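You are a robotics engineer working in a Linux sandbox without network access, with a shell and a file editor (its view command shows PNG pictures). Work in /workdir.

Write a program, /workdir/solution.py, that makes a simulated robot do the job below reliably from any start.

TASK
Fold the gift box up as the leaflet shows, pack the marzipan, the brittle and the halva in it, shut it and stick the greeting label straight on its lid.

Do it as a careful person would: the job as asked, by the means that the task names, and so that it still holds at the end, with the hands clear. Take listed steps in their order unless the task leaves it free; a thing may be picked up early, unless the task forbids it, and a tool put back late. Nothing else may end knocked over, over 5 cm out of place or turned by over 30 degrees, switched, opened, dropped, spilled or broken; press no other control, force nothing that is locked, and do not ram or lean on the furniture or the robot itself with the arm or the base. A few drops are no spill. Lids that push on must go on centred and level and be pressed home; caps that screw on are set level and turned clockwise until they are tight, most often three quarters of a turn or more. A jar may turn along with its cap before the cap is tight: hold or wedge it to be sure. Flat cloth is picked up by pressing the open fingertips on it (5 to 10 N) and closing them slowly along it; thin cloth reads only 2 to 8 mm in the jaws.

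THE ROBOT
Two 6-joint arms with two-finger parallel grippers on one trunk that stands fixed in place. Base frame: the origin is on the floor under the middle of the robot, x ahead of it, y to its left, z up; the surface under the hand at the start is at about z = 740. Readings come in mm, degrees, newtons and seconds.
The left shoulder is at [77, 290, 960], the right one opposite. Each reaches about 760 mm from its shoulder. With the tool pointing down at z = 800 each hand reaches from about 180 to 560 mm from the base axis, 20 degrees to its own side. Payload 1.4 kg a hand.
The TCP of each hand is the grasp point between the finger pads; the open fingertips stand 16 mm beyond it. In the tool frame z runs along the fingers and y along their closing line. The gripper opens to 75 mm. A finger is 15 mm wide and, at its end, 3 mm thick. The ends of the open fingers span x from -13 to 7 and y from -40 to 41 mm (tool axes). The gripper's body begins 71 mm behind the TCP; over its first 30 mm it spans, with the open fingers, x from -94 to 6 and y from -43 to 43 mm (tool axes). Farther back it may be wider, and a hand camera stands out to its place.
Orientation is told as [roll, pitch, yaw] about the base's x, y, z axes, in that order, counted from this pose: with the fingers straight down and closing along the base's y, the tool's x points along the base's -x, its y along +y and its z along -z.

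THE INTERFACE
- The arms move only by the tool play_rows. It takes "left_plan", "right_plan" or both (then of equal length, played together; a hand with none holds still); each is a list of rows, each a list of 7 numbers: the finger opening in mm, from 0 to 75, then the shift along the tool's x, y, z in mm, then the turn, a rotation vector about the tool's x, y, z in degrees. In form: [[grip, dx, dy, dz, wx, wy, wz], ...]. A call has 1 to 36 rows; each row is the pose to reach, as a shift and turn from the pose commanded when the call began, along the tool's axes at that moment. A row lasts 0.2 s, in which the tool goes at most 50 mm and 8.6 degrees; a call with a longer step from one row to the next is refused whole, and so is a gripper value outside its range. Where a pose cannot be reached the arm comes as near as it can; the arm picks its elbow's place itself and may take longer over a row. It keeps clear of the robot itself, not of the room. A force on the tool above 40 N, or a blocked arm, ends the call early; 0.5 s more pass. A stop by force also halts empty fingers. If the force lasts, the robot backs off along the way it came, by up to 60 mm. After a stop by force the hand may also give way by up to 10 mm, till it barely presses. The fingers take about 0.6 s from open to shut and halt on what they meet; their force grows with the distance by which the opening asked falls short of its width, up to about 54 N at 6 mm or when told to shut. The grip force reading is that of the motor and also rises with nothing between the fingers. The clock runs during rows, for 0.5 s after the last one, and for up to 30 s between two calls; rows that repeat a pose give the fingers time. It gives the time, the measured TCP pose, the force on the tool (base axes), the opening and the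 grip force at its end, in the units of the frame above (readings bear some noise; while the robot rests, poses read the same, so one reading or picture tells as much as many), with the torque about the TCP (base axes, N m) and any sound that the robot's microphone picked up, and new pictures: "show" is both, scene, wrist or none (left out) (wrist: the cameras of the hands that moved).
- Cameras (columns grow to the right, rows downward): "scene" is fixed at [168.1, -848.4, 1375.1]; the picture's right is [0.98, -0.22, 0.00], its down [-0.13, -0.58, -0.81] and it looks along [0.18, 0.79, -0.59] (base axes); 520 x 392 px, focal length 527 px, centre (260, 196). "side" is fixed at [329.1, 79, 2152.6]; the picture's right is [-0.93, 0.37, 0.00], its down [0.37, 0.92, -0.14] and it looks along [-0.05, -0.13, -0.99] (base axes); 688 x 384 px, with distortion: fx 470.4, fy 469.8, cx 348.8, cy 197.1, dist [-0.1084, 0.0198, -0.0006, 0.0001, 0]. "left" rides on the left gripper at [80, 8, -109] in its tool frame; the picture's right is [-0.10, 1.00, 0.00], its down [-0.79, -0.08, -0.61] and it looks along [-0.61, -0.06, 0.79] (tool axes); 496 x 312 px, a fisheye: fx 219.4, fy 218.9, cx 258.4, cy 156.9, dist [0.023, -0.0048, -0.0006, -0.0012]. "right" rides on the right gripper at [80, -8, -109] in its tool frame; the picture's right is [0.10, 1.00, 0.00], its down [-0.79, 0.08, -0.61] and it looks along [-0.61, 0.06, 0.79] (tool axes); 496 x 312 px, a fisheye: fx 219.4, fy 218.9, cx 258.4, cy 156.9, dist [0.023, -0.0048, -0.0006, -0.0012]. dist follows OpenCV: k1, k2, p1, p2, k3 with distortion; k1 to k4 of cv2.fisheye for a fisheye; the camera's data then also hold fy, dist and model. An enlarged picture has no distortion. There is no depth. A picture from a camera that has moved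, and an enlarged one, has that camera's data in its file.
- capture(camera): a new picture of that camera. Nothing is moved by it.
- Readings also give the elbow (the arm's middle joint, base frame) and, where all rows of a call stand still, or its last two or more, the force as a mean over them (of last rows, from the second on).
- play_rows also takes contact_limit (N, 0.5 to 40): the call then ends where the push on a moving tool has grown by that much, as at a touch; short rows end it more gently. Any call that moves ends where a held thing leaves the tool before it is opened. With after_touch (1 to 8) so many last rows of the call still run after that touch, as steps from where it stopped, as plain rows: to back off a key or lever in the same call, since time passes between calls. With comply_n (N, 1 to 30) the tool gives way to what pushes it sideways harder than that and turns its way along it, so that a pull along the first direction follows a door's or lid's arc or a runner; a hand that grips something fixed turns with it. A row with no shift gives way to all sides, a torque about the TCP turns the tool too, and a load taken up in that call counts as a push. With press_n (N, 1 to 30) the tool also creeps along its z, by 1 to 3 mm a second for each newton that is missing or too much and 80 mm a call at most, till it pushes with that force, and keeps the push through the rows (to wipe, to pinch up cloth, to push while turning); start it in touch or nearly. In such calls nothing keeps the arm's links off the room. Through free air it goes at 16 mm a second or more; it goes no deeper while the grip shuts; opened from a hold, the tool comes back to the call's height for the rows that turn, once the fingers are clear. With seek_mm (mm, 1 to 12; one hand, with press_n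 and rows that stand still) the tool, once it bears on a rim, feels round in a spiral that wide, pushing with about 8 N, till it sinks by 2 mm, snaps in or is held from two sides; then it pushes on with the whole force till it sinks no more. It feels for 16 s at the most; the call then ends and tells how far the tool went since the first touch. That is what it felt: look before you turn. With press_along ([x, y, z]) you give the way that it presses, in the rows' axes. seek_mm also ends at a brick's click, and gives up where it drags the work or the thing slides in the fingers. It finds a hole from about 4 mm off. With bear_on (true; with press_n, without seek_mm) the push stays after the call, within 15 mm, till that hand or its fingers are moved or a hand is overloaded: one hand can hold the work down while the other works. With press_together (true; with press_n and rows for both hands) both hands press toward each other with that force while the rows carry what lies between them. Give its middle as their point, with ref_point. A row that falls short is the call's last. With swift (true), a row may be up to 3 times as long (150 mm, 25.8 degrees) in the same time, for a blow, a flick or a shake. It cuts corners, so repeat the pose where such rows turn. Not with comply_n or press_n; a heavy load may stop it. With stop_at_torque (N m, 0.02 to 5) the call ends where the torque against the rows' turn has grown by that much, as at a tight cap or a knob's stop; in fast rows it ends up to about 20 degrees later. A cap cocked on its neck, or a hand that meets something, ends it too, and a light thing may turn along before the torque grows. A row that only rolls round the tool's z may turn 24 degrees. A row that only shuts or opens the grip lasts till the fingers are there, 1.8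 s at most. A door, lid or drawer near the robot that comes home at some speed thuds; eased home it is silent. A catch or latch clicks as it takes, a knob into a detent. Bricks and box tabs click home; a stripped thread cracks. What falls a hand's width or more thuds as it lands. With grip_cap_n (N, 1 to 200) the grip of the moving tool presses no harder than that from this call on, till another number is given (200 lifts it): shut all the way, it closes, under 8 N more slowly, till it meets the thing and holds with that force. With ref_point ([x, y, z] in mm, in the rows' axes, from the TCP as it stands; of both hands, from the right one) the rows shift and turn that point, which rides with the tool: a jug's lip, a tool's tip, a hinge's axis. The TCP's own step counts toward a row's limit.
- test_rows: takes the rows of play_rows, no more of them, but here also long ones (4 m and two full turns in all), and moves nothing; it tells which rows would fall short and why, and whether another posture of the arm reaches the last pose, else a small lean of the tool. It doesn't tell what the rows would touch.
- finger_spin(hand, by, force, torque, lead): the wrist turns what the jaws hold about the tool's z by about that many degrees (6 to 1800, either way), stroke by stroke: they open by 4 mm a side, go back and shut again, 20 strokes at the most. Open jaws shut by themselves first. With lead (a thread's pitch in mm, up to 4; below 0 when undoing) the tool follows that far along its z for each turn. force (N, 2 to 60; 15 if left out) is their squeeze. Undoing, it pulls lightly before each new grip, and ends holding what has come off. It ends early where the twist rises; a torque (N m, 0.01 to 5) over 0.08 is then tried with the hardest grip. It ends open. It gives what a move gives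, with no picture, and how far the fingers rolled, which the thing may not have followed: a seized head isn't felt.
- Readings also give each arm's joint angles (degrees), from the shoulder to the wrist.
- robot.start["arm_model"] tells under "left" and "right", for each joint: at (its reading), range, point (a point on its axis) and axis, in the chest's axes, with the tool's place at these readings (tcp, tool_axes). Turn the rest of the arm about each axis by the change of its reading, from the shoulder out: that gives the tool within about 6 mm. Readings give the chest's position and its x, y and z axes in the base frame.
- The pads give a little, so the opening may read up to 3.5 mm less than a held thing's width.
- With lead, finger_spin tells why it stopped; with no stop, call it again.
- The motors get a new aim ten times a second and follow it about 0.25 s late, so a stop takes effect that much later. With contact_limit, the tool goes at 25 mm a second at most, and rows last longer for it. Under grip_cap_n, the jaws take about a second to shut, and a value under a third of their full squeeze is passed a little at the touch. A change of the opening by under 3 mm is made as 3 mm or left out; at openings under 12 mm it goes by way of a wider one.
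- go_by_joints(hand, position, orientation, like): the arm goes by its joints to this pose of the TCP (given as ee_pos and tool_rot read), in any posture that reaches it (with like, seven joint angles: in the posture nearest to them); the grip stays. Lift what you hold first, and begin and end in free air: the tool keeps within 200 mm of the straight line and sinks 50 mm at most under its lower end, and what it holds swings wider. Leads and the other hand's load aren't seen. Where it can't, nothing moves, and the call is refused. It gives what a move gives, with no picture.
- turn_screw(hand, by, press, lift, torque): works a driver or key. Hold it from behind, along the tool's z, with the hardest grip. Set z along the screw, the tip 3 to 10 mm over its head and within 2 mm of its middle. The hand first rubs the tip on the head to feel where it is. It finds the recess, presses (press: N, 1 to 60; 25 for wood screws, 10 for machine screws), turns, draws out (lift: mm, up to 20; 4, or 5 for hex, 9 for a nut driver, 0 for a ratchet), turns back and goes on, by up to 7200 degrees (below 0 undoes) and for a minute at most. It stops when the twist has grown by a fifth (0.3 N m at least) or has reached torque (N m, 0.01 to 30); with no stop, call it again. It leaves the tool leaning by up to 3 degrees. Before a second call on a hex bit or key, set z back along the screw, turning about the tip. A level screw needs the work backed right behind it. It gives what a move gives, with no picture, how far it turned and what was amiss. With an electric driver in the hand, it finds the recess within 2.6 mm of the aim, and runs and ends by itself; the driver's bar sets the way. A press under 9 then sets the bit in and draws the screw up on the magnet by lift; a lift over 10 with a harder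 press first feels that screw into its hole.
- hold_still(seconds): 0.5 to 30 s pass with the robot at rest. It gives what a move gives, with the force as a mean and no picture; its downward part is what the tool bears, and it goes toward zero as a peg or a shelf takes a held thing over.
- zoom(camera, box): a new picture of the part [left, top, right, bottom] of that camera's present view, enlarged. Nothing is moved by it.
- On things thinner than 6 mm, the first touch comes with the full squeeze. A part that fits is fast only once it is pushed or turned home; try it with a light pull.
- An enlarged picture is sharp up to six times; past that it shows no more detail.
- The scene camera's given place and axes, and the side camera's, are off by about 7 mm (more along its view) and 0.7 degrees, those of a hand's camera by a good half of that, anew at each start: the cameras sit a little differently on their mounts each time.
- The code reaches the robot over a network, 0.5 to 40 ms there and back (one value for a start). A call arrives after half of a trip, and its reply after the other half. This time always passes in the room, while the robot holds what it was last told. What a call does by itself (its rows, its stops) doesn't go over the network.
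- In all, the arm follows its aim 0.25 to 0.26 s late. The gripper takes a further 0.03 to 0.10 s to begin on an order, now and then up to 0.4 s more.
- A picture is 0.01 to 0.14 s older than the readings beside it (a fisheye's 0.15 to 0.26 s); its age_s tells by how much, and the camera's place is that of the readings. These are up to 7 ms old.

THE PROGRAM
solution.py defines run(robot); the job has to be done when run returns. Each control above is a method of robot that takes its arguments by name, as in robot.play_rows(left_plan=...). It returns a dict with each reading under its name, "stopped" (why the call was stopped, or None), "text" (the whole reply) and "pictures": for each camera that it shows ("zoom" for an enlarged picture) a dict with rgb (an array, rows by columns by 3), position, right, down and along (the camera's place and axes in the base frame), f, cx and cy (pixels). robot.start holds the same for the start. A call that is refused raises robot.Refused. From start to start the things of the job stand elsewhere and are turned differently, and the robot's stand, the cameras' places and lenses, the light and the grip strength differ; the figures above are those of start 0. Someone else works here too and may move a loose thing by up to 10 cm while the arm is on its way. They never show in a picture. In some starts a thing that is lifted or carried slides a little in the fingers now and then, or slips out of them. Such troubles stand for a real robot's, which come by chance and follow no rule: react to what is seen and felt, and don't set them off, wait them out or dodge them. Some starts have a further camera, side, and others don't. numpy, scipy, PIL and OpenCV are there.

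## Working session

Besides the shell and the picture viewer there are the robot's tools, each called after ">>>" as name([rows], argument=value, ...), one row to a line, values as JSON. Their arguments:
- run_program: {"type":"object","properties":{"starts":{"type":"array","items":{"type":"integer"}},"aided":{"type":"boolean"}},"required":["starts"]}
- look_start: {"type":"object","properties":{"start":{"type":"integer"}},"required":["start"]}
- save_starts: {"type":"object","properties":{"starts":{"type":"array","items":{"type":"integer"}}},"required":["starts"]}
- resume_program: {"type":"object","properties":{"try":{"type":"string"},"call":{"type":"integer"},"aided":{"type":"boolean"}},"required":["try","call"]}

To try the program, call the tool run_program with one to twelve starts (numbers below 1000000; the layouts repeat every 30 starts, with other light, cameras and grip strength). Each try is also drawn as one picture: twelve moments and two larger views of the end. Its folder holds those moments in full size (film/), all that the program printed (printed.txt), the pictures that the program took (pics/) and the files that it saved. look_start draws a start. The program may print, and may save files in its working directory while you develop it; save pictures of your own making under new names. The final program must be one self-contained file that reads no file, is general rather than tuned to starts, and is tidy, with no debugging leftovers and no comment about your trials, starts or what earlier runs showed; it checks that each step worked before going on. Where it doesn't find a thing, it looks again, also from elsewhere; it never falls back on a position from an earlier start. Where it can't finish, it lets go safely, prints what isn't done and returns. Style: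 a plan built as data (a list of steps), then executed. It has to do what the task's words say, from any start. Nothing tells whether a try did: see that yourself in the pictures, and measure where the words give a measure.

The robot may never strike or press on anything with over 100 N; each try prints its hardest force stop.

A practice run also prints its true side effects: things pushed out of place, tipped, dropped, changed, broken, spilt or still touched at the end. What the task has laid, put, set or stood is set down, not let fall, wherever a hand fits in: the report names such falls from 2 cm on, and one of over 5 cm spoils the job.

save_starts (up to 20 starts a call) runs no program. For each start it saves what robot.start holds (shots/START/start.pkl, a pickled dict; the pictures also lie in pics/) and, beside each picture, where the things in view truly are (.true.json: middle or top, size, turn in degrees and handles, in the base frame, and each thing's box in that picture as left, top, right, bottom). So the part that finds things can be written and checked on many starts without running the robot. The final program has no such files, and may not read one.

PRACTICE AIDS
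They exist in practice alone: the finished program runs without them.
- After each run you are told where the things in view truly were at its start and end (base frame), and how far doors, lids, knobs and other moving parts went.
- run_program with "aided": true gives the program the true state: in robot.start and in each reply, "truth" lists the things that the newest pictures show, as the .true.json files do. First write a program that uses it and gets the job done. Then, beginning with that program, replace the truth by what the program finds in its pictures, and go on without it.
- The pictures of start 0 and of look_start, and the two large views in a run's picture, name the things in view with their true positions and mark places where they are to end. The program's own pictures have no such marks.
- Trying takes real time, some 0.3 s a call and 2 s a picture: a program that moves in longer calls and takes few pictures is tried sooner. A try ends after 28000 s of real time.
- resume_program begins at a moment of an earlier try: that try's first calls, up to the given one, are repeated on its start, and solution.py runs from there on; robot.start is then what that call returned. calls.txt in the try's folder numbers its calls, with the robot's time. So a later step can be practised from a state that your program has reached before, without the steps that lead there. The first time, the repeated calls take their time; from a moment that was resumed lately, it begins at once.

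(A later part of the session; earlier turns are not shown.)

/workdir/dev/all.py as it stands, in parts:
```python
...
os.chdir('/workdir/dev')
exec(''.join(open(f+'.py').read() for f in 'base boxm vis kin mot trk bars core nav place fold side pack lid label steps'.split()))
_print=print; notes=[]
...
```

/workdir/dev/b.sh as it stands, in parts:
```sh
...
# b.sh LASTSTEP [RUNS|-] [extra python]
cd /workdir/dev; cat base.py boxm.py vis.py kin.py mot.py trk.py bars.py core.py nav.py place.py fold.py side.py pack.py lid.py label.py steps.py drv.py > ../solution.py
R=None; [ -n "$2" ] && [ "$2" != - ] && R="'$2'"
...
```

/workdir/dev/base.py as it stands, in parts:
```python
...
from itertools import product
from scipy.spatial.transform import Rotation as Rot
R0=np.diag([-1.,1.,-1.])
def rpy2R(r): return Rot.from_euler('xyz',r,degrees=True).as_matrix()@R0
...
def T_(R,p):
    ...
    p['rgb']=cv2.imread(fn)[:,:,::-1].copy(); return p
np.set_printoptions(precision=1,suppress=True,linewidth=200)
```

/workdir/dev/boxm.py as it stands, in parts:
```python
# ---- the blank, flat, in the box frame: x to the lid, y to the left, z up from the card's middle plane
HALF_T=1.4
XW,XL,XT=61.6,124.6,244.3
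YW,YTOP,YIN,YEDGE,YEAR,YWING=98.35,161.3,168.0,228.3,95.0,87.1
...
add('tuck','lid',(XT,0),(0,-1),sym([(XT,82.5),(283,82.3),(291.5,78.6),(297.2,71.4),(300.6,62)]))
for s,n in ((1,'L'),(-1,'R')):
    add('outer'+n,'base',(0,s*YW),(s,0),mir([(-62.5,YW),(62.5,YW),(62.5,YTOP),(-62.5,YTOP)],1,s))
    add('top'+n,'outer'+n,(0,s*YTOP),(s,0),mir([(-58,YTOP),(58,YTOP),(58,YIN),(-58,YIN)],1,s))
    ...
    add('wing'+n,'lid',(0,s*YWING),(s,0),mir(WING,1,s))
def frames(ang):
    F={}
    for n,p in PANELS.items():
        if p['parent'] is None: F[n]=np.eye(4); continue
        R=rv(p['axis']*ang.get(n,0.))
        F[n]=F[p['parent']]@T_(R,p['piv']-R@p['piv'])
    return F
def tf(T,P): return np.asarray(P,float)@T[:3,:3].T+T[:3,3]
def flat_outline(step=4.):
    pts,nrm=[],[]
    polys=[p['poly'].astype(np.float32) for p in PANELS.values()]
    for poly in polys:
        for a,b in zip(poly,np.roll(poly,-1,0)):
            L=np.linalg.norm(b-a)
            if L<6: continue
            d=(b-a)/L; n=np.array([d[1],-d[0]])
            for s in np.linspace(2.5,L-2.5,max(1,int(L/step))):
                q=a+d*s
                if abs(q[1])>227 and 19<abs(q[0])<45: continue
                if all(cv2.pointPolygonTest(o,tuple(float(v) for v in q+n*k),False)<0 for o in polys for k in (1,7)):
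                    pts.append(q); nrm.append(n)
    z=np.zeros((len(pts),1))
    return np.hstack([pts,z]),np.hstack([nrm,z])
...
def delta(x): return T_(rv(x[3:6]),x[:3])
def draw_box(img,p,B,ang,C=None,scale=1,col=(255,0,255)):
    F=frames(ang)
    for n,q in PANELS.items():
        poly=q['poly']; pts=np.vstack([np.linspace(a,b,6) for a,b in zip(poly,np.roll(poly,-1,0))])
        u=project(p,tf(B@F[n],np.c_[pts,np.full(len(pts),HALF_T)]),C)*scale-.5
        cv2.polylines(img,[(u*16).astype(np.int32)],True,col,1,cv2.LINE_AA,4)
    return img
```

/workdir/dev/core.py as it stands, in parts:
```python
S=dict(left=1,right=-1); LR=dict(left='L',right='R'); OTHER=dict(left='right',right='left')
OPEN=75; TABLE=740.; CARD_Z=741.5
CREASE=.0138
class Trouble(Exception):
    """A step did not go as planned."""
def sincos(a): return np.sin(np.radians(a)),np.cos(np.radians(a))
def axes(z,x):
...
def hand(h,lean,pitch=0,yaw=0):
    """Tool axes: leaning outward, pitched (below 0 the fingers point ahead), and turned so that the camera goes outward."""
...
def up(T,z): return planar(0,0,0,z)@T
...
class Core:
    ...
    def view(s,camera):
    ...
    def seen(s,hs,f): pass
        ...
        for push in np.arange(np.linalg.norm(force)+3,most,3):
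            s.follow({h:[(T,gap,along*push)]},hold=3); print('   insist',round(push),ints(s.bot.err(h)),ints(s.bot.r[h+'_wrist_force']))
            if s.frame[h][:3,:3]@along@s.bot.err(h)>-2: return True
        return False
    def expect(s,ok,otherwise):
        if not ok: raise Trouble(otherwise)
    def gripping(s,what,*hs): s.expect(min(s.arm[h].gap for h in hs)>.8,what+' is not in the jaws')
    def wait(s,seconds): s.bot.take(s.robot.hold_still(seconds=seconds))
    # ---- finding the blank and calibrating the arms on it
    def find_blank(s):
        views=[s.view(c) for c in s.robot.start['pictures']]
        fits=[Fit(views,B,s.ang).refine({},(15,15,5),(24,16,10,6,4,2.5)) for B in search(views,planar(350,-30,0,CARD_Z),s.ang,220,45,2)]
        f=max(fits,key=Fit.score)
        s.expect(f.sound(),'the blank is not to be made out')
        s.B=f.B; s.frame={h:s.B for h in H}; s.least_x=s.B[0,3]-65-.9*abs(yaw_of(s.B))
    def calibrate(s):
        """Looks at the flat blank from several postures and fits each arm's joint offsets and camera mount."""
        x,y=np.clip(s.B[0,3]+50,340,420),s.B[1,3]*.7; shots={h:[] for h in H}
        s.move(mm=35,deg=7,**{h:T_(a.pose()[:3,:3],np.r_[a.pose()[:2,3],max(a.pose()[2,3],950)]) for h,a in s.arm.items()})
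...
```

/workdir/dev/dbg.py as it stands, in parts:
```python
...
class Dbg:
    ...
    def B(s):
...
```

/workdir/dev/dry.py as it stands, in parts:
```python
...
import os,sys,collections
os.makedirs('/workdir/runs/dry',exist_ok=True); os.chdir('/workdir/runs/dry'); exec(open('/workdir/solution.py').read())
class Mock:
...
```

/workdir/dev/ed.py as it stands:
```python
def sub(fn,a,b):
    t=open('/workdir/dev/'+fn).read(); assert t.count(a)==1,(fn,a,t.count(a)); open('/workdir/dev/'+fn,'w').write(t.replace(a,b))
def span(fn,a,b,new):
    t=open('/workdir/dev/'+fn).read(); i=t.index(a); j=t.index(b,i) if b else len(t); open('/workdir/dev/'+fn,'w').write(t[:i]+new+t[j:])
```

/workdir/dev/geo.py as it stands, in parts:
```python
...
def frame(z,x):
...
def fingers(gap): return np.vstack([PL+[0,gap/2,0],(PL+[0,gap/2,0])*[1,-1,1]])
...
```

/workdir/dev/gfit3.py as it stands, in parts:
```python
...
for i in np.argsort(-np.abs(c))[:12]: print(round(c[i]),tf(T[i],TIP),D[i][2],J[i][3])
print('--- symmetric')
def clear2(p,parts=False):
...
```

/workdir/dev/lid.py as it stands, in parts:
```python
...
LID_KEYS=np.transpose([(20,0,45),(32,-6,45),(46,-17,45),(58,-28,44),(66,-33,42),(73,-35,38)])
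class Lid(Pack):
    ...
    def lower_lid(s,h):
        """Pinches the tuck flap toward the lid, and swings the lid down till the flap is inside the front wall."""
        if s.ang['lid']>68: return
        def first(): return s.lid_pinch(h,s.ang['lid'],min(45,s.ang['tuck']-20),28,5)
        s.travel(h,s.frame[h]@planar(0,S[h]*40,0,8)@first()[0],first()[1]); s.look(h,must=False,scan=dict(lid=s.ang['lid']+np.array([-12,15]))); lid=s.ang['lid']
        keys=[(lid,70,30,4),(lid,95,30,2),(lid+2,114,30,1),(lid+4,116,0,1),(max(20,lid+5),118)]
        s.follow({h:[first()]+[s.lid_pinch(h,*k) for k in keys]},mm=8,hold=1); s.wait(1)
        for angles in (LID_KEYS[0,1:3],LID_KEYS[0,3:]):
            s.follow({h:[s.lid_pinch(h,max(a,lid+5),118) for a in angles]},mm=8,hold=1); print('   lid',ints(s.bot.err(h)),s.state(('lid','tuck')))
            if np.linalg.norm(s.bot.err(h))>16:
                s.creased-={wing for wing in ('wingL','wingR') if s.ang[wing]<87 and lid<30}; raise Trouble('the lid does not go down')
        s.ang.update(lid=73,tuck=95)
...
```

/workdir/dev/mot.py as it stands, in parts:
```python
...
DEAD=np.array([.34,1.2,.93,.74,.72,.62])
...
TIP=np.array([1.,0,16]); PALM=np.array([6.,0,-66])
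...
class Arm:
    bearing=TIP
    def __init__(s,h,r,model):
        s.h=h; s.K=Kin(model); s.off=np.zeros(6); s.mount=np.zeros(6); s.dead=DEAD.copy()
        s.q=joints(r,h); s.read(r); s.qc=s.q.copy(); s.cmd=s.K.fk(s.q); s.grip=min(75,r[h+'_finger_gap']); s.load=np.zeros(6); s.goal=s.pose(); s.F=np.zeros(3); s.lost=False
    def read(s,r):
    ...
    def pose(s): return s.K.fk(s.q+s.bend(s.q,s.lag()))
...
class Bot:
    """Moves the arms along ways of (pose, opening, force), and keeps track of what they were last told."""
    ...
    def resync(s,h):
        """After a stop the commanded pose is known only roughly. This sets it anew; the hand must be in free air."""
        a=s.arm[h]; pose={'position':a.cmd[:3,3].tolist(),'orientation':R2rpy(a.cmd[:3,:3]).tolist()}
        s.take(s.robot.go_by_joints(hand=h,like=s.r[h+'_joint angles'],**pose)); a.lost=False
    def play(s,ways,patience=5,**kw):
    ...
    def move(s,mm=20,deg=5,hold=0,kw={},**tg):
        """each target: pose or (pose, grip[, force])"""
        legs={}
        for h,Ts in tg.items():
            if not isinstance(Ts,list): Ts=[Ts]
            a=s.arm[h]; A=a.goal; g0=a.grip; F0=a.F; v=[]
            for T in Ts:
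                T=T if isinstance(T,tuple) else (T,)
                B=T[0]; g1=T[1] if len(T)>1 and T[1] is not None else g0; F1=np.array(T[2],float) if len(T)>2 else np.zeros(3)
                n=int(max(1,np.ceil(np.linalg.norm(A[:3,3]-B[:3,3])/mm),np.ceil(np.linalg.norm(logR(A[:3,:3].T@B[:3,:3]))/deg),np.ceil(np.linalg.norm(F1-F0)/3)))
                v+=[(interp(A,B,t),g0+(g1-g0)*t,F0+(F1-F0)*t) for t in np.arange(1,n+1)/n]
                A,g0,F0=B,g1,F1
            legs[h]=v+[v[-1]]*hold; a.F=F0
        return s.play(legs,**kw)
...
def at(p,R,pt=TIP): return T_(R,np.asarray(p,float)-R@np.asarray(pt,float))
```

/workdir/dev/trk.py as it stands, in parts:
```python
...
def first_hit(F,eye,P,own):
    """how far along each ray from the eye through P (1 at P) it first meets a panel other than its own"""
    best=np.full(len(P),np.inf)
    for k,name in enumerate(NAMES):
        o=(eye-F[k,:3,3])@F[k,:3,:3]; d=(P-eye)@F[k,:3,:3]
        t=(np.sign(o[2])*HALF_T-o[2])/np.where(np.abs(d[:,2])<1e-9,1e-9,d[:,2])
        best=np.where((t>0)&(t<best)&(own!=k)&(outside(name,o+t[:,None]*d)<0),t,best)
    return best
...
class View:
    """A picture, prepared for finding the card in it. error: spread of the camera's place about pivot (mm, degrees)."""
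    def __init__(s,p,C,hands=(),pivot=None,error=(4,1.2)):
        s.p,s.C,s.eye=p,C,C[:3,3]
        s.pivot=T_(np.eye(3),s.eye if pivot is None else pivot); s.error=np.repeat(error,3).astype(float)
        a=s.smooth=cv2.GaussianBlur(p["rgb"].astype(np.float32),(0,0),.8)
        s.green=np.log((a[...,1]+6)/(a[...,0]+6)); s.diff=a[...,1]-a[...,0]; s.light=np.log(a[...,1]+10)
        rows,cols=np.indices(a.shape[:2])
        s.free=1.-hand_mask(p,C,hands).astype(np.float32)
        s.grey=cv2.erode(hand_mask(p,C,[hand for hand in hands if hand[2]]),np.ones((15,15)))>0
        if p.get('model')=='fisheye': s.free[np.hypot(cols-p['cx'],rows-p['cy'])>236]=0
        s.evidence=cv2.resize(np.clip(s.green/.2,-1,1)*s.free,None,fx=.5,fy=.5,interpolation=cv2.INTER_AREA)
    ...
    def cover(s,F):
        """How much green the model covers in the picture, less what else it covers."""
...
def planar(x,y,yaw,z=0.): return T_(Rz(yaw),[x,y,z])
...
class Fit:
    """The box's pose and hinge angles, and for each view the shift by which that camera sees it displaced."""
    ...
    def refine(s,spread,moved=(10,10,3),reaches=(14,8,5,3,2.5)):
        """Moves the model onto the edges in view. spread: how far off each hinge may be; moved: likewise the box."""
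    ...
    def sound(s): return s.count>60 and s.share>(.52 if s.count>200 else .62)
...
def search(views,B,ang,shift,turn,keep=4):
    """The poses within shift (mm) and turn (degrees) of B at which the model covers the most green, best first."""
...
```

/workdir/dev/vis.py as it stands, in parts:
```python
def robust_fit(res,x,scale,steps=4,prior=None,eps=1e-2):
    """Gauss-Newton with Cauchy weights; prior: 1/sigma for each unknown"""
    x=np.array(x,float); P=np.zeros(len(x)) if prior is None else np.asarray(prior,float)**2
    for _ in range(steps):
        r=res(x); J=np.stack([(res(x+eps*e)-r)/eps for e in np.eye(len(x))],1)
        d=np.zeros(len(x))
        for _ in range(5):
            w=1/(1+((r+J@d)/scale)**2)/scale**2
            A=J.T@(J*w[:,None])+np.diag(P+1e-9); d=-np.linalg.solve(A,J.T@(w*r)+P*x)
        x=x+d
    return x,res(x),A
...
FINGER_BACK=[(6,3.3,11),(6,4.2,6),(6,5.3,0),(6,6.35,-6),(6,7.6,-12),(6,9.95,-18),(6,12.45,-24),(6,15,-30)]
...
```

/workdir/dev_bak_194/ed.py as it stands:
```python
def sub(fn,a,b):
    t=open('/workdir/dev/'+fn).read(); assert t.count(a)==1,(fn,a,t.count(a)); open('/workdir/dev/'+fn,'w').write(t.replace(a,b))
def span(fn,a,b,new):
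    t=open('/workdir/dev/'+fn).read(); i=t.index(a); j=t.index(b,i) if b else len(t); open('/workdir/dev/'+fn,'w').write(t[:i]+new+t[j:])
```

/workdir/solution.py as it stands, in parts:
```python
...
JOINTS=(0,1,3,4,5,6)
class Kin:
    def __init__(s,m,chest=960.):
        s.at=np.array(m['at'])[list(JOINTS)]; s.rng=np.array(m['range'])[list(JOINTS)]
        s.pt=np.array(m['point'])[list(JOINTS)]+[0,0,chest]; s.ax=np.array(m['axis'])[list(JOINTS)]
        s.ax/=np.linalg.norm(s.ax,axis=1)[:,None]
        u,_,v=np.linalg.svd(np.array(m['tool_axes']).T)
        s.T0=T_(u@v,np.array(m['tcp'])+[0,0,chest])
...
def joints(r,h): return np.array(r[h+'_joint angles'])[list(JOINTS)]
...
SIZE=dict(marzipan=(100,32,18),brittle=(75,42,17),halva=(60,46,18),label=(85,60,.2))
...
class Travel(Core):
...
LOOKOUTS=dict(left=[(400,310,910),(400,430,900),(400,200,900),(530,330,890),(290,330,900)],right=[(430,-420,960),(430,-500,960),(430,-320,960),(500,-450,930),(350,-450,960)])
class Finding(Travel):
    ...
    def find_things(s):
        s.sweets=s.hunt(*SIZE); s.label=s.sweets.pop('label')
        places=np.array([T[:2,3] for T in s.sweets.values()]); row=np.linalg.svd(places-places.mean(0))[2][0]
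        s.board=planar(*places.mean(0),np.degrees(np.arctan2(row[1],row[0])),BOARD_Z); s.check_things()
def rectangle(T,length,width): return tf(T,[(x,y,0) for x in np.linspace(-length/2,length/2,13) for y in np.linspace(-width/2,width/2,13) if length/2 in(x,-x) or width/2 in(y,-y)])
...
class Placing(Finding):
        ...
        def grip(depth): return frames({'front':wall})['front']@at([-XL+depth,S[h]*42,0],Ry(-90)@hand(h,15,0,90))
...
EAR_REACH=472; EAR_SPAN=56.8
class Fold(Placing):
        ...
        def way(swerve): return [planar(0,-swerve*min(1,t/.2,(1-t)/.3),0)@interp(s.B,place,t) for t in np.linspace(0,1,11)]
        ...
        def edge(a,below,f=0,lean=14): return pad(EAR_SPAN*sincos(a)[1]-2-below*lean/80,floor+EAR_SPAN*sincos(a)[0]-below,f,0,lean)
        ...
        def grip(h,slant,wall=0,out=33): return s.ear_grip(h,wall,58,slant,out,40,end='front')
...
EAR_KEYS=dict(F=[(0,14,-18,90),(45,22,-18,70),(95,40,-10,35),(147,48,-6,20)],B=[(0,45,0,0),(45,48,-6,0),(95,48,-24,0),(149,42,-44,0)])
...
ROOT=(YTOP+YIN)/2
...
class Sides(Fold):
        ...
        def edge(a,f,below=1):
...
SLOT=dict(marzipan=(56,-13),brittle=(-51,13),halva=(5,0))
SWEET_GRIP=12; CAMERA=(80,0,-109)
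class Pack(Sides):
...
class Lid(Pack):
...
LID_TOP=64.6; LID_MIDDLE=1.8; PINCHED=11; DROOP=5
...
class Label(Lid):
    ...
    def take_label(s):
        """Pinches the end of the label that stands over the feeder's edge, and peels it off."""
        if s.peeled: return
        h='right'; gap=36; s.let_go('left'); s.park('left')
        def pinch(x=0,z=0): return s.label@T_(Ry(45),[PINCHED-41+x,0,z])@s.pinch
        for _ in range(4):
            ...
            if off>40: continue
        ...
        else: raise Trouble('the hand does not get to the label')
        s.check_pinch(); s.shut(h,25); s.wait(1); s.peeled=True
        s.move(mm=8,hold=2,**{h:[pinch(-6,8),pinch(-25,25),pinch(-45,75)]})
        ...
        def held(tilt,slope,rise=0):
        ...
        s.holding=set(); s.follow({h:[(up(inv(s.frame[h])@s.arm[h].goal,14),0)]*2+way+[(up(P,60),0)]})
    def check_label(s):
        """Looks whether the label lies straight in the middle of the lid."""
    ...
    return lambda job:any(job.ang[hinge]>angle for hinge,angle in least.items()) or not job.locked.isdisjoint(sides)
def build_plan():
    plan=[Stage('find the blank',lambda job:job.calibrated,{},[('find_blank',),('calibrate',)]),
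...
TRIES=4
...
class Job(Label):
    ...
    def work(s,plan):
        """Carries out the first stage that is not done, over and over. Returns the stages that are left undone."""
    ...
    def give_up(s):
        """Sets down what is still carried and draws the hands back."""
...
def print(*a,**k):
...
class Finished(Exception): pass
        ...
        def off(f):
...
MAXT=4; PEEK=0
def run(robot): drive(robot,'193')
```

```bash
cd /workdir/dev; python3 - <<'E'
exec(open('/workdir/dev/ed.py').read())
span('core.py','    def find_blank(s):',"        s.expect(f.sound(),'the blank is not",'''    def find_blank(s):
        """Searches the pictures of all cameras for the flat blank; if need be, again with the hands elsewhere."""
        for spot in (None,(330,240,980),(400,140,960)):
            if spot: s.move(mm=35,deg=7,hold=2,**{h:(at(np.multiply(spot,[1,S[h],1]),hand(h,15)),OPEN) for h in H})
            views=[s.view(c) for c in s.robot.start['pictures']]
            fits=[Fit(views,B,s.ang).refine({},(15,15,5),(24,16,10,6,4,2.5)) for B in search(views,planar(350,-30,0,CARD_Z),s.ang,220,45,2)]
            f=max(fits,key=Fit.score)
            if f.sound(): break
''')
sub('core.py',"    # ---- finding the blank and calibrating the arms on it\n","")
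sub('mot.py',"a=s.arm[h]; pose={'position'","a=s.arm[h]; target={'position'")
sub('mot.py',"like=s.r[h+'_joint angles'],**pose)","like=s.r[h+'_joint angles'],**target)")
sub('mot.py','"""each target: pose or (pose, grip[, force])"""','"""Moves hands in straight lines. Each hand has one target or a list of them: a pose, or (pose, opening[, force])."""')
sub('trk.py',"[hand for hand in hands if hand[2]]","[seen for seen in hands if seen[2]]")
sub('trk.py',"        rows,cols=np.indices","        rows,cols=np.indices")
sub('trk.py','"""how far along each ray from the eye through P (1 at P) it first meets a panel other than its own"""','"""How far along each ray from the eye through P (1 at P) it first meets a panel other than its own."""')
sub('vis.py','"""Gauss-Newton with Cauchy weights; prior: 1/sigma for each unknown"""','"""Gauss-Newton with Cauchy weights; prior: 1/sigma for each unknown. Returns the unknowns, the misses and the normal matrix."""')
sub('boxm.py',"# ---- the blank, flat, in the box frame: x to the lid, y to the left, z up from the card's middle plane\n","")
sub('boxm.py',"for s,n in ((1,'L'),(-1,'R')):\n","def add_sides(s,n):\n")
sub('boxm.py',"def frames(ang):","add_sides(1,'L'); add_sides(-1,'R')\ndef frames(ang):")
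sub('core.py',"class Trouble(Exception):\n    \"\"\"A step did not go as planned.\"\"\"\n","")
sub('base.py',"R0=np.diag","class Trouble(Exception):\n    \"\"\"A step did not go as planned.\"\"\"\nR0=np.diag")
E
sed -n '/def find_blank/,/def calibrate/p' core.py | cut -c1-150
cat > docs.txt <<'E'
rpy2R: The tool's axes for a reading of roll, pitch and yaw.
R2rpy: The roll, pitch and yaw of the tool's axes.
rv: The rotation matrix of a rotation vector in degrees.
logR: The rotation vector, in degrees, of a rotation matrix.
T_: A 4 x 4 pose from its axes and its origin.
inv: The inverse of a pose.
Rx: A rotation about x.
Ry: A rotation about y.
Rz: A rotation about z.
interp: The pose at this share of the way from A to B.
pose: A hand's pose as a reply tells it.
camT: A camera's pose as its picture tells it.
project: The pixels at which points show in a picture, taken from pose T.
mir: An outline mirrored in x or y, keeping its sense.
sym: An outline completed by its mirror image in y.
add: Enters a panel of the blank, hinged to its parent along the axis through the pivot.
add_sides: Enters the side flap, the ears and the lid's wing of one side.
frames: Each panel's frame, in the box frame, at these hinge angles.
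tf: Points carried by a pose.
sample: An image's values at these pixels; not a number outside it.
delta: A small pose from a shift and a rotation vector.
peak: The place, to a fraction of a step, and the height of each row's maximum.
finger_edges: Points on the fingers' outline as the hand's camera sees it, and their outward directions (tool frame).
fit_mount: How a hand's camera sits off its stated place, from the fingers in its pictures, and how sure that is.
Kin: The kinematics of one arm.
Kin.chain: The tool's pose and each joint's point and axis.
Kin.fk: The tool's pose at these joint angles.
Kin.jac: The tool's pose and its change per degree of each joint.
joints: The readings of an arm's moving joints.
grav: The torque that the arm's weight puts on each joint.
body_room: The gap between a hand in this pose and the robot's own body.
Arm: One soft arm: where its hand truly is, and what to tell it so that it gets to a pose and pushes with a force.
Arm.read: Takes in a reply's readings.
Arm.lag: The side of its friction band on which each joint rests, from -1 to 1.
Arm.bend: How far the links lie off the motors' readings: offset, sag and backlash.
Arm.pose: The hand's true pose.
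Arm.camera: The true pose of the hand's camera for a picture just taken.
Arm.rows: For each waypoint: the pose to command, the opening, the joint angles told, and their share that makes the force.
as_row: A row of play_rows that leads from the commanded pose to this one.
Bot.take: Takes in a reply.
Bot.play: Plays the ways in as few calls as will do. It goes on after a harmless stop, and raises Trouble at any other.
Bot.halted: After a stop the arms are told to stay where they are.
Bot.err: How far the fingertips lie off their goal.
at: The tool's pose with these axes and with its tip, or another of its points, at a place.
half_planes: The outward normals and offsets of a convex outline's sides.
outside: How far points lie outside a panel; below 0 inside.
rims: Points along the panels' rims: place, outward normal, panel, and the hinge that they lie on (-1 on a cut edge).
stack: The poses of all panels in the base frame.
carry: Points, each carried by the pose of its own panel.
corners: The corners of the block between two points.
hand_parts: The fingers, the gripper's body and the camera, each as the corners of a convex piece (tool frame).
hand_mask: The pixels that the hands cover.
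View.px: The pixels of points.
View.shift: The displacement of the scene that an error in the camera's place amounts to.
planar: A level pose.
Fit.score: How well all views bear out the model.
Fit.sound: Whether enough of the box's rim was found where the model has it.
inner_points: Points spread over the panels, and the panel of each.
sincos: The sine and cosine of an angle in degrees.
axes: Tool axes from the fingers' direction and a rough x.
up: A pose moved up.
back_off: A tool's pose drawn back along the fingers.
yaw_of: A pose's turn about the vertical.
place_of: A level pose as x, y and yaw.
finger_points: Points along the fingers' edges (tool frame).
Core: What is known of the box and the hands, and the moves and looks that all steps share.
Core.move: See Bot.move.
Core.view: Takes a picture.
Core.shift_box: Notes that the box is going to this place.
Core.laden: Whether a hand carries a sweet or the label.
Core.home: Takes hands to where they wait and look at the box.
Core.park: Takes a hand out of the other's way.
Core.survey: Looks at the box with the free hands, from where they wait.
Core.let_go: Ends a hand's hold on the box.
Core.follow: Moves hands along waypoints of (pose, opening[, force]) in the box frame.
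Core.expect: Raises Trouble unless a check holds.
Core.gripping: Checks that the jaws have shut on something.
Core.wait: Lets time pass, as a crease needs in order to set.
hand_cloud: Points spread over the hand and the wrist (tool frame).
slab: Points spread over a rectangle.
Travel: Free moves that keep clear of the things on the table.
Travel.posture: The joint angles for a pose, and by how much it is missed.
Travel.in_reach: Asks the robot whether a hand gets to a pose.
Finding: Finding the sweets and the label.
Finding.find_things: Finds the sweets, the board under them, and the label.
rectangle: Points along a rectangle's outline.
Placing: Choosing where the box is worked on, and getting it there.
Placing.clearance: For each place of the box, the least gap between the room that the work takes and the things nearby.
Fold: Raising the back and front walls and folding their ears in.
Fold.clamp_strain: How hard it is for a hand to fold the back wall over with the box at this place.
Fold.pin_pose: The tool's pose (box frame) for pinning the base.
Sides: Rolling the side flaps over the ears and locking their tabs.
Pack: Packing the sweets.
Pack.release: Opens the jaws a little and draws the hand back.
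Lid: Folding the lid's wings and tuck flap, and shutting the lid.
Lid.leave_tuck: Lets go of the tuck flap, sideways.
Label: Sticking the label on.
build_plan: The whole job as a list of stages, in the leaflet's order.
Job: Carries out a plan.
Job.perform: Carries out one step.
Job.attempt: Carries out steps. After a setback it clears the hands and looks at the box afresh.
#HALF_T: The flat blank in the box frame: half the card's thickness, and where its creases and edges lie along x and y.
#FINGER_BACK: Points on a finger's outline (tool frame, jaws shut), and how far a camera's mount may be off.
#JOINTS: The joints that move, among the seven that are read.
#DEAD: For each joint: its friction band and backlash (degrees), its motor's stiffness (N m per degree), and its link's give (degrees per N m).
#TIP: The fingertips' middle and the palm, in the tool frame.
#SIZE: Length, width and height of the loose things, and the heights at which they lie.
#S: For each hand: the sign of y on its side, the letter in its panels' names, and the other hand.
#CREASE: The moment of a crease per mm of its length and degree of bend, in N mm.
#LOOKOUTS: The places from which each hand looks for the things on its side.
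#EAR_REACH: How far from its shoulder a hand can work on a back ear, and an ear's width from crease to edge.
#EAR_KEYS: A front or back ear's angle, and the pushing hand's lean, pitch and yaw.
#ROOT: Where a side flap folds over, from the middle of the box.
#SLOT: Each sweet's place across the box, and the hand's lean there.
#SWEET_GRIP: A squeeze that holds a sweet without crushing it.
#CAMERA: The hand's camera in the tool frame.
#LID_TOP: The shut lid's height and middle, the length of label between the pads, and how many degrees its free end hangs.
#TRIES: How often a stage is tried.
=base: Poses and pictures
=boxm: The blank
=vis: Fitting, and the hands' cameras
=kin: The arms
=trk: Seeing the box
=bars: Seeing the sweets and the label
=core: Handling the card
=nav: Getting about
=fold: The steps of the job
=steps: The plan
E
cat > final.py <<'E'
"""Generates the tidy solution.py from the dev files."""
import ast,io,os,re,sys,textwrap,tokenize,functools,collections
os.chdir('/workdir/dev'); WIDTH=120
FILES='base boxm vis kin mot trk bars core nav place fold side pack lid label steps'.split()
DOC=dict(l.rstrip('\n').split(': ',1) for l in open('docs.txt') if l.strip())
HEAD='''"""Folds the gift box, packs the three sweets, shuts the lid and sticks the greeting label on it.

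The job is a list of stages (build_plan). Each stage names its steps and tells from what was seen, felt or heard
whether it is done. Job.work carries out the first stage that is not done; after a setback it clears the hands, looks
at the box afresh and tries again.

The box is followed by fitting a hinged model of the blank to the pictures of the hands' cameras. The flat blank also
serves to calibrate the soft arms. Folded card springs back, so each crease is bent well past square and held.

Units are mm, degrees, newtons and seconds. Poses are 4 x 4 matrices. The box frame lies in the middle of the box's
base, with x toward the lid, y to the left and z up. h names a hand.
"""
import re
from collections import Counter, namedtuple
from functools import lru_cache, partial
from itertools import product

import cv2
import numpy as np
from scipy.spatial.transform import Rotation
'''
TAIL='''
def run(robot):
    """Does the job. Where it cannot be finished, it lets go and prints what is left."""
    job=Job(robot); undone=job.work(build_plan())
    if undone:
        job.give_up(); print('Not done: '+'; '.join(stage.name for stage in undone)+'.')
'''
NAME=dict(T_='make_pose',tf='transform',rv='rotation',logR='rotation_vector',H='HANDS',S='SIGN',LR='LETTER',R0='TOOL_DOWN',camT='camera_pose',mir='mirrored',sym='symmetric',
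 add='add_panel',Kin='Kinematics',rpy2R='tool_axes',R2rpy='tool_angles',inv='inverse',interp='between',delta='nudge',grav='gravity_torques',Rot='Rotation',pose='told_pose',frames='panel_frames',
 stack='panel_poses',at='tip_at',up='lifted',hand='hand_axes',XW='X_WALL',XL='X_LID',XT='X_TUCK',YW='Y_WALL',YTOP='Y_TOP',YIN='Y_INNER',YEDGE='Y_EDGE',YEAR='Y_EAR',YWING='Y_WING',ang='angles',tg='targets',hs='hand_names',piv='pivot_point')
ATTR=dict(B='box',ang='angles',K='model',qc='q_told',r='reading',p='picture',C='place',F='force',h='name',pt='points',ax='axes',rng='ranges',T0='tool',err='miss',px='pixels',cmd='command',fk='forward',ik='solve',jac='jacobian',off='offsets')
DEV_CALLS={'check_things','check_pinch','lies','seen'}; DROP={'loadpic','flat_outline','draw_box','seen'}
def note(text): return ast.Expr(ast.Call(ast.Name('__note__',ast.Load()),[ast.Constant(text)],[]))
class Strip(ast.NodeTransformer):
    keep=False
    def visit_FunctionDef(s,n):
        if n.name in DROP: return None
        old=s.keep; s.keep|=n.name=='check_label'; s.generic_visit(n); s.keep=old; return n
    def visit_Expr(s,n):
        f=getattr(n.value,'func',None)
        if isinstance(f,ast.Name) and f.id=='print' and not s.keep or isinstance(f,ast.Attribute) and f.attr in DEV_CALLS|{'set_printoptions'}: return None
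        return n
    def visit_If(s,n): s.generic_visit(n); assert n.body or not n.orelse; return n if n.body else None
    def visit_Import(s,n): return None
    visit_ImportFrom=visit_Import
body=[]
for f in FILES:
    src=re.sub(r'(?m)^# (.*)$',lambda m:f'__note__({m[1]!r})',open(f+'.py').read())+TAIL*(f=='steps'); st=Strip(); st.keep=f=='steps'
    if '='+f in DOC: body.append(note('='+DOC.pop('='+f)))
    for n in st.visit(ast.parse(src)).body:
        if isinstance(n,ast.Assign):
            first=next(x.id for x in ast.walk(n.targets[0]) if isinstance(x,ast.Name))
            if '#'+first in DOC: body.append(note(DOC.pop('#'+first)))
        for key,d in ([(n.name,n)]+[(n.name+'.'+m.name,m) for m in n.body if isinstance(n,ast.ClassDef) and isinstance(m,ast.FunctionDef)] if isinstance(n,(ast.FunctionDef,ast.ClassDef)) else []):
            if key in DOC and not ast.get_docstring(d): d.body.insert(0,ast.Expr(ast.Constant(DOC.pop(key))))
            elif not ast.get_docstring(d) and d.name!='__init__': print('no doc:',key)
        body.append(n)
if DOC: print('unused docs',list(DOC))
tree=ast.Module(body,[]); used={x.id for x in ast.walk(tree) if isinstance(x,ast.Name)}|{x.arg for x in ast.walk(tree) if isinstance(x,ast.arg)}; attrs={x.attr for x in ast.walk(tree) if isinstance(x,ast.Attribute)}
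assert not used&set(NAME.values()),used&set(NAME.values()); assert not attrs&set(ATTR.values())-{'name'},attrs&set(ATTR.values())
methods={m for c in body if isinstance(c,ast.ClassDef) for m in c.body if isinstance(m,ast.FunctionDef)}
for m in methods:
    assert sum(isinstance(x,ast.arg) and x.arg=='s' or isinstance(x,ast.Name) and x.id=='s' and isinstance(x.ctx,ast.Store) for x in ast.walk(m))==1,m.name
    for x in ast.walk(m):
        if isinstance(x,ast.Name) and x.id=='s': x.id='self'
        if isinstance(x,ast.arg) and x.arg=='s': x.arg='self'
for x in ast.walk(tree):
    if isinstance(x,ast.Name): x.id=NAME.get(x.id,x.id)
    elif isinstance(x,ast.arg): x.arg=NAME.get(x.arg,x.arg)
    elif isinstance(x,ast.Attribute): x.attr=ATTR.get(x.attr,x.attr)
    elif isinstance(x,(ast.FunctionDef,ast.ClassDef)): x.name=(ATTR if x in methods else NAME).get(x.name,x.name)
    elif isinstance(x,ast.keyword) and x.arg in NAME: print('keyword',x.arg)
class Unparse(ast._Unparser):
    def bare(s,v):
        if isinstance(v,ast.Tuple) and len(v.elts)>1: s.set_precedence(ast._Precedence.TUPLE,v)
    def visit_Return(s,n): s.bare(n.value); super().visit_Return(n)
    def visit_Assign(s,n): s.bare(n.value); super().visit_Assign(n)
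    def visit_Call(s,n):
        if len(n.args)==1 and not n.keywords and isinstance(n.args[0],ast.GeneratorExp):
            s.set_precedence(ast._Precedence.ATOM,n.func); s.traverse(n.func); s.traverse(n.args[0])
        else: super().visit_Call(n)
    def visit_BoolOp(s,n):
        level=s.boolop_precedence[s.boolops[type(n.op).__name__]]
        def part(v): s.set_precedence(level.next(),v); s.traverse(v)
        with s.require_parens(level,n): s.interleave(lambda:s.write(f' {s.boolops[type(n.op).__name__]} '),part,n.values)
BEFORE={'for':-2,'if':1,'else':1,'or':1,'and':2,'|':4,'&':4,'+':4,'-':4,'<':6,'>':6,'*':7,'@':7,'/':7,'in':9}
def pieces(text):
    out=[]; depth=0; start=None
    for t in tokenize.generate_tokens(io.StringIO(text).readline):
        if t.type==tokenize.FSTRING_START: depth+=1; start=t.start[1] if depth==1 else start
        elif t.type==tokenize.FSTRING_END:
            depth-=1
            if not depth: out.append((start,t.end[1]))
        elif not depth and t.string.strip(): out.append((t.start[1],t.end[1]))
    return out
def fill(text,indent):
    P=pieces(text); W=[text[a:b] for a,b in P]; block=4*text.endswith(':')
    @functools.cache
    def best(i,col,stack):
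        found=(1e9,[]); shift=col-P[i][0]
        for j in range(i,len(P)):
            end=P[j][1]+shift
            if end>WIDTH: break
            if W[j] in '([{': stack+=(end,)
            elif W[j] in ')]}': stack=stack[:-1]
            if j==len(P)-1: return 0,[' '*col+text[P[i][0]:]]
            if not stack or W[j+1] in ')]}': continue
            new=stack; spaced=P[j+1][0]>P[j][1] and j+2<len(P) and P[j+2][0]>P[j+1][1]
            if W[j]==',': cost=0
            elif W[j] in '([{': cost=7; new=stack[:-1]+(col+4+block*(col==indent),)
            elif spaced and W[j+1] in BEFORE and W[j] not in ('not','='): cost=BEFORE[W[j+1]]
            else: continue
            if block and new[-1]==indent+4: new=new[:-1]+(indent+8,)
            rest=best(j+1,new[-1],new); cost+=14+6*len(stack)+rest[0]+((WIDTH-end)/60)**2+max(0,new[-1]-60)/8
            if cost<found[0]: found=cost,[' '*col+text[P[i][0]:P[j][1]]]+rest[1]
        return found
    return best(0,indent,())
def wrap(line):
    text=line.strip(); indent=len(line)-len(line.lstrip()); pad=' '*indent
    if text.startswith('__note__('):
        t=ast.literal_eval(text[9:-1])
        return ['# '+'-'*(WIDTH-2),'# '+t[1:],'# '+'-'*(WIDTH-2)] if t[0]=='=' else textwrap.wrap(t,WIDTH,initial_indent='# ',subsequent_indent='# ')
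    if len(line)<=WIDTH: return [line]
    if text.startswith('"""'): return textwrap.wrap(text[:-3],WIDTH,initial_indent=pad,subsequent_indent=pad)+[pad+'"""']
    tries=[fill(text,indent)]; m=re.fullmatch(r'((?:el)?if |while )(.*)(:)',text) or re.fullmatch(r'(return |[^=]*? [-+|*&]?= )(.*)()',text)
    if m and m[1].count('(')==m[1].count(')'): c,l=fill(f'{m[1]}({m[2]}){m[3]}',indent); tries.append((c-4,l))
    cost,lines=min(tries)
    if cost>1e8: print('long:',text[:80]); return [line]
    return lines
out=HEAD.split('\n')[:-1]; kinds=[]
for n in body:
    text=Unparse().visit(ast.fix_missing_locations(ast.Module([n],[]))).strip('\n')
    kinds.append(('def' if isinstance(n,(ast.FunctionDef,ast.ClassDef)) else 'head' if text.startswith(("__note__('=",'__note__("=')) else 'note' if text.startswith('__note__') else 'line',text))
last='head'
for kind,text in kinds:
    out+=['']*(2 if 'def' in (kind,last) and last!='note' or kind=='head' else 1 if last=='head' or kind=='note' and last!='note' else 0); last=kind; lines=text.split('\n'); nested=[]
    for line in lines:
        depth=len(line)-len(line.lstrip())
        while line.strip() and nested and depth<=nested[-1]:
            nested.pop()
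            if out[-1].strip(): out.append('')
        if line.lstrip().startswith('def ') and depth: nested.append(depth)
        if line.strip() or out[-1].strip(): out+=wrap(line)
code='\n'.join(out)+'\n'
def plain(t):
    t=ast.parse(ast.unparse(ast.fix_missing_locations(t))); t.body=[n for n in t.body if not isinstance(n,(ast.Import,ast.ImportFrom)) and not ast.unparse(n).startswith('__note__')]
    for n in ast.walk(t):
        if isinstance(n,(ast.Module,ast.FunctionDef,ast.ClassDef)) and ast.get_docstring(n): n.body=n.body[1:] or [ast.Pass()]
    return ast.dump(t)
assert plain(ast.parse(code))==plain(tree)
import builtins,symtable
space={}; exec(code,space)
def unknown(t): return {x.get_name() for x in t.get_symbols() if x.is_global() and x.is_referenced() and x.get_name() not in space and not hasattr(builtins,x.get_name())}.union(*map(unknown,t.get_children()))
def idle(t):
    inner=set().union(*[{x.get_name() for x in c.get_symbols()} for c in t.get_children()])
    return [(t.get_name(),x.get_name()) for x in t.get_symbols() if t.get_type()=='function' and x.is_local() and not x.is_referenced() and x.get_name() not in inner|{'_','self','.0'}]+[v for c in t.get_children() for v in idle(c)]
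table=symtable.symtable(code,'solution','exec'); t=ast.parse(code)
print('unknown',unknown(table),'idle',idle(table))
own={x.attr for x in ast.walk(t) if isinstance(x,ast.Attribute) and isinstance(x.ctx,ast.Store)}|{x.name for x in ast.walk(t) if isinstance(x,ast.FunctionDef)}|{'bearing'}
print('undefined attributes',{x.attr for x in ast.walk(t) if isinstance(x,ast.Attribute) and getattr(x.value,'id','')=='self' and x.attr not in own})
print('missing steps',[step[0] for stage in space['build_plan']() for step in stage.steps if not hasattr(space['Job'],step[0])])
open(sys.argv[1] if len(sys.argv)>1 else '/workdir/solution.py','w').write(code); print(len(out),'lines',len(code),'chars')
E
python3 final.py
```

```text
    def find_blank(s):
        """Searches the pictures of all cameras for the flat blank; if need be, again with the hands elsewhere."""
        for spot in (None,(330,240,980),(400,140,960)):
            if spot: s.move(mm=35,deg=7,hold=2,**{h:(at(np.multiply(spot,[1,S[h],1]),hand(h,15)),OPEN) for h in H})
            views=[s.view(c) for c in s.robot.start['pictures']]
            fits=[Fit(views,B,s.ang).refine({},(15,15,5),(24,16,10,6,4,2.5)) for B in search(views,planar(350,-30,0,CARD_Z),s.ang,220,45,2)]
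            f=max(fits,key=Fit.score)
            if f.sound(): break
        s.expect(f.sound(),'the blank is not to be made out')
        s.B=f.B; s.frame={h:s.B for h in H}; s.least_x=s.B[0,3]-65-.9*abs(yaw_of(s.B))
    def calibrate(s):Traceback (most recent call last):
  File "/workdir/dev/final.py", line 66, in <module>
    assert not used&set(NAME.values()),used&set(NAME.values()); assert not attrs&set(ATTR.values())-{'name'},attrs&set(ATTR.values())
           ^^^^^^^^^^^^^^^^^^^^^^^^^^^
AssertionError: {'angles'}
```

```bash
cd /workdir/dev; python3 - <<'E'
exec(open('/workdir/dev/ed.py').read())
sub('lid.py',"for angles in (LID_KEYS[0,1:3],LID_KEYS[0,3:]):","for stretch in (LID_KEYS[0,1:3],LID_KEYS[0,3:]):")
sub('lid.py',"118) for a in angles]","118) for a in stretch]")
E
python3 final.py && sed -n 1,60p ../solution.py && sed -n '/^class Sides/,/def hold_side_wall/p' ../solution.py
```

```text
Traceback (most recent call last):
  File "/workdir/dev/final.py", line 66, in <module>
    assert not used&set(NAME.values()),used&set(NAME.values()); assert not attrs&set(ATTR.values())-{'name'},attrs&set(ATTR.values())
                                                                       ^^^^^^^^^^^^^^^^^^^^^^^^^^^^^^^^^^^^^
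AssertionError: {'name', 'solve'}
```

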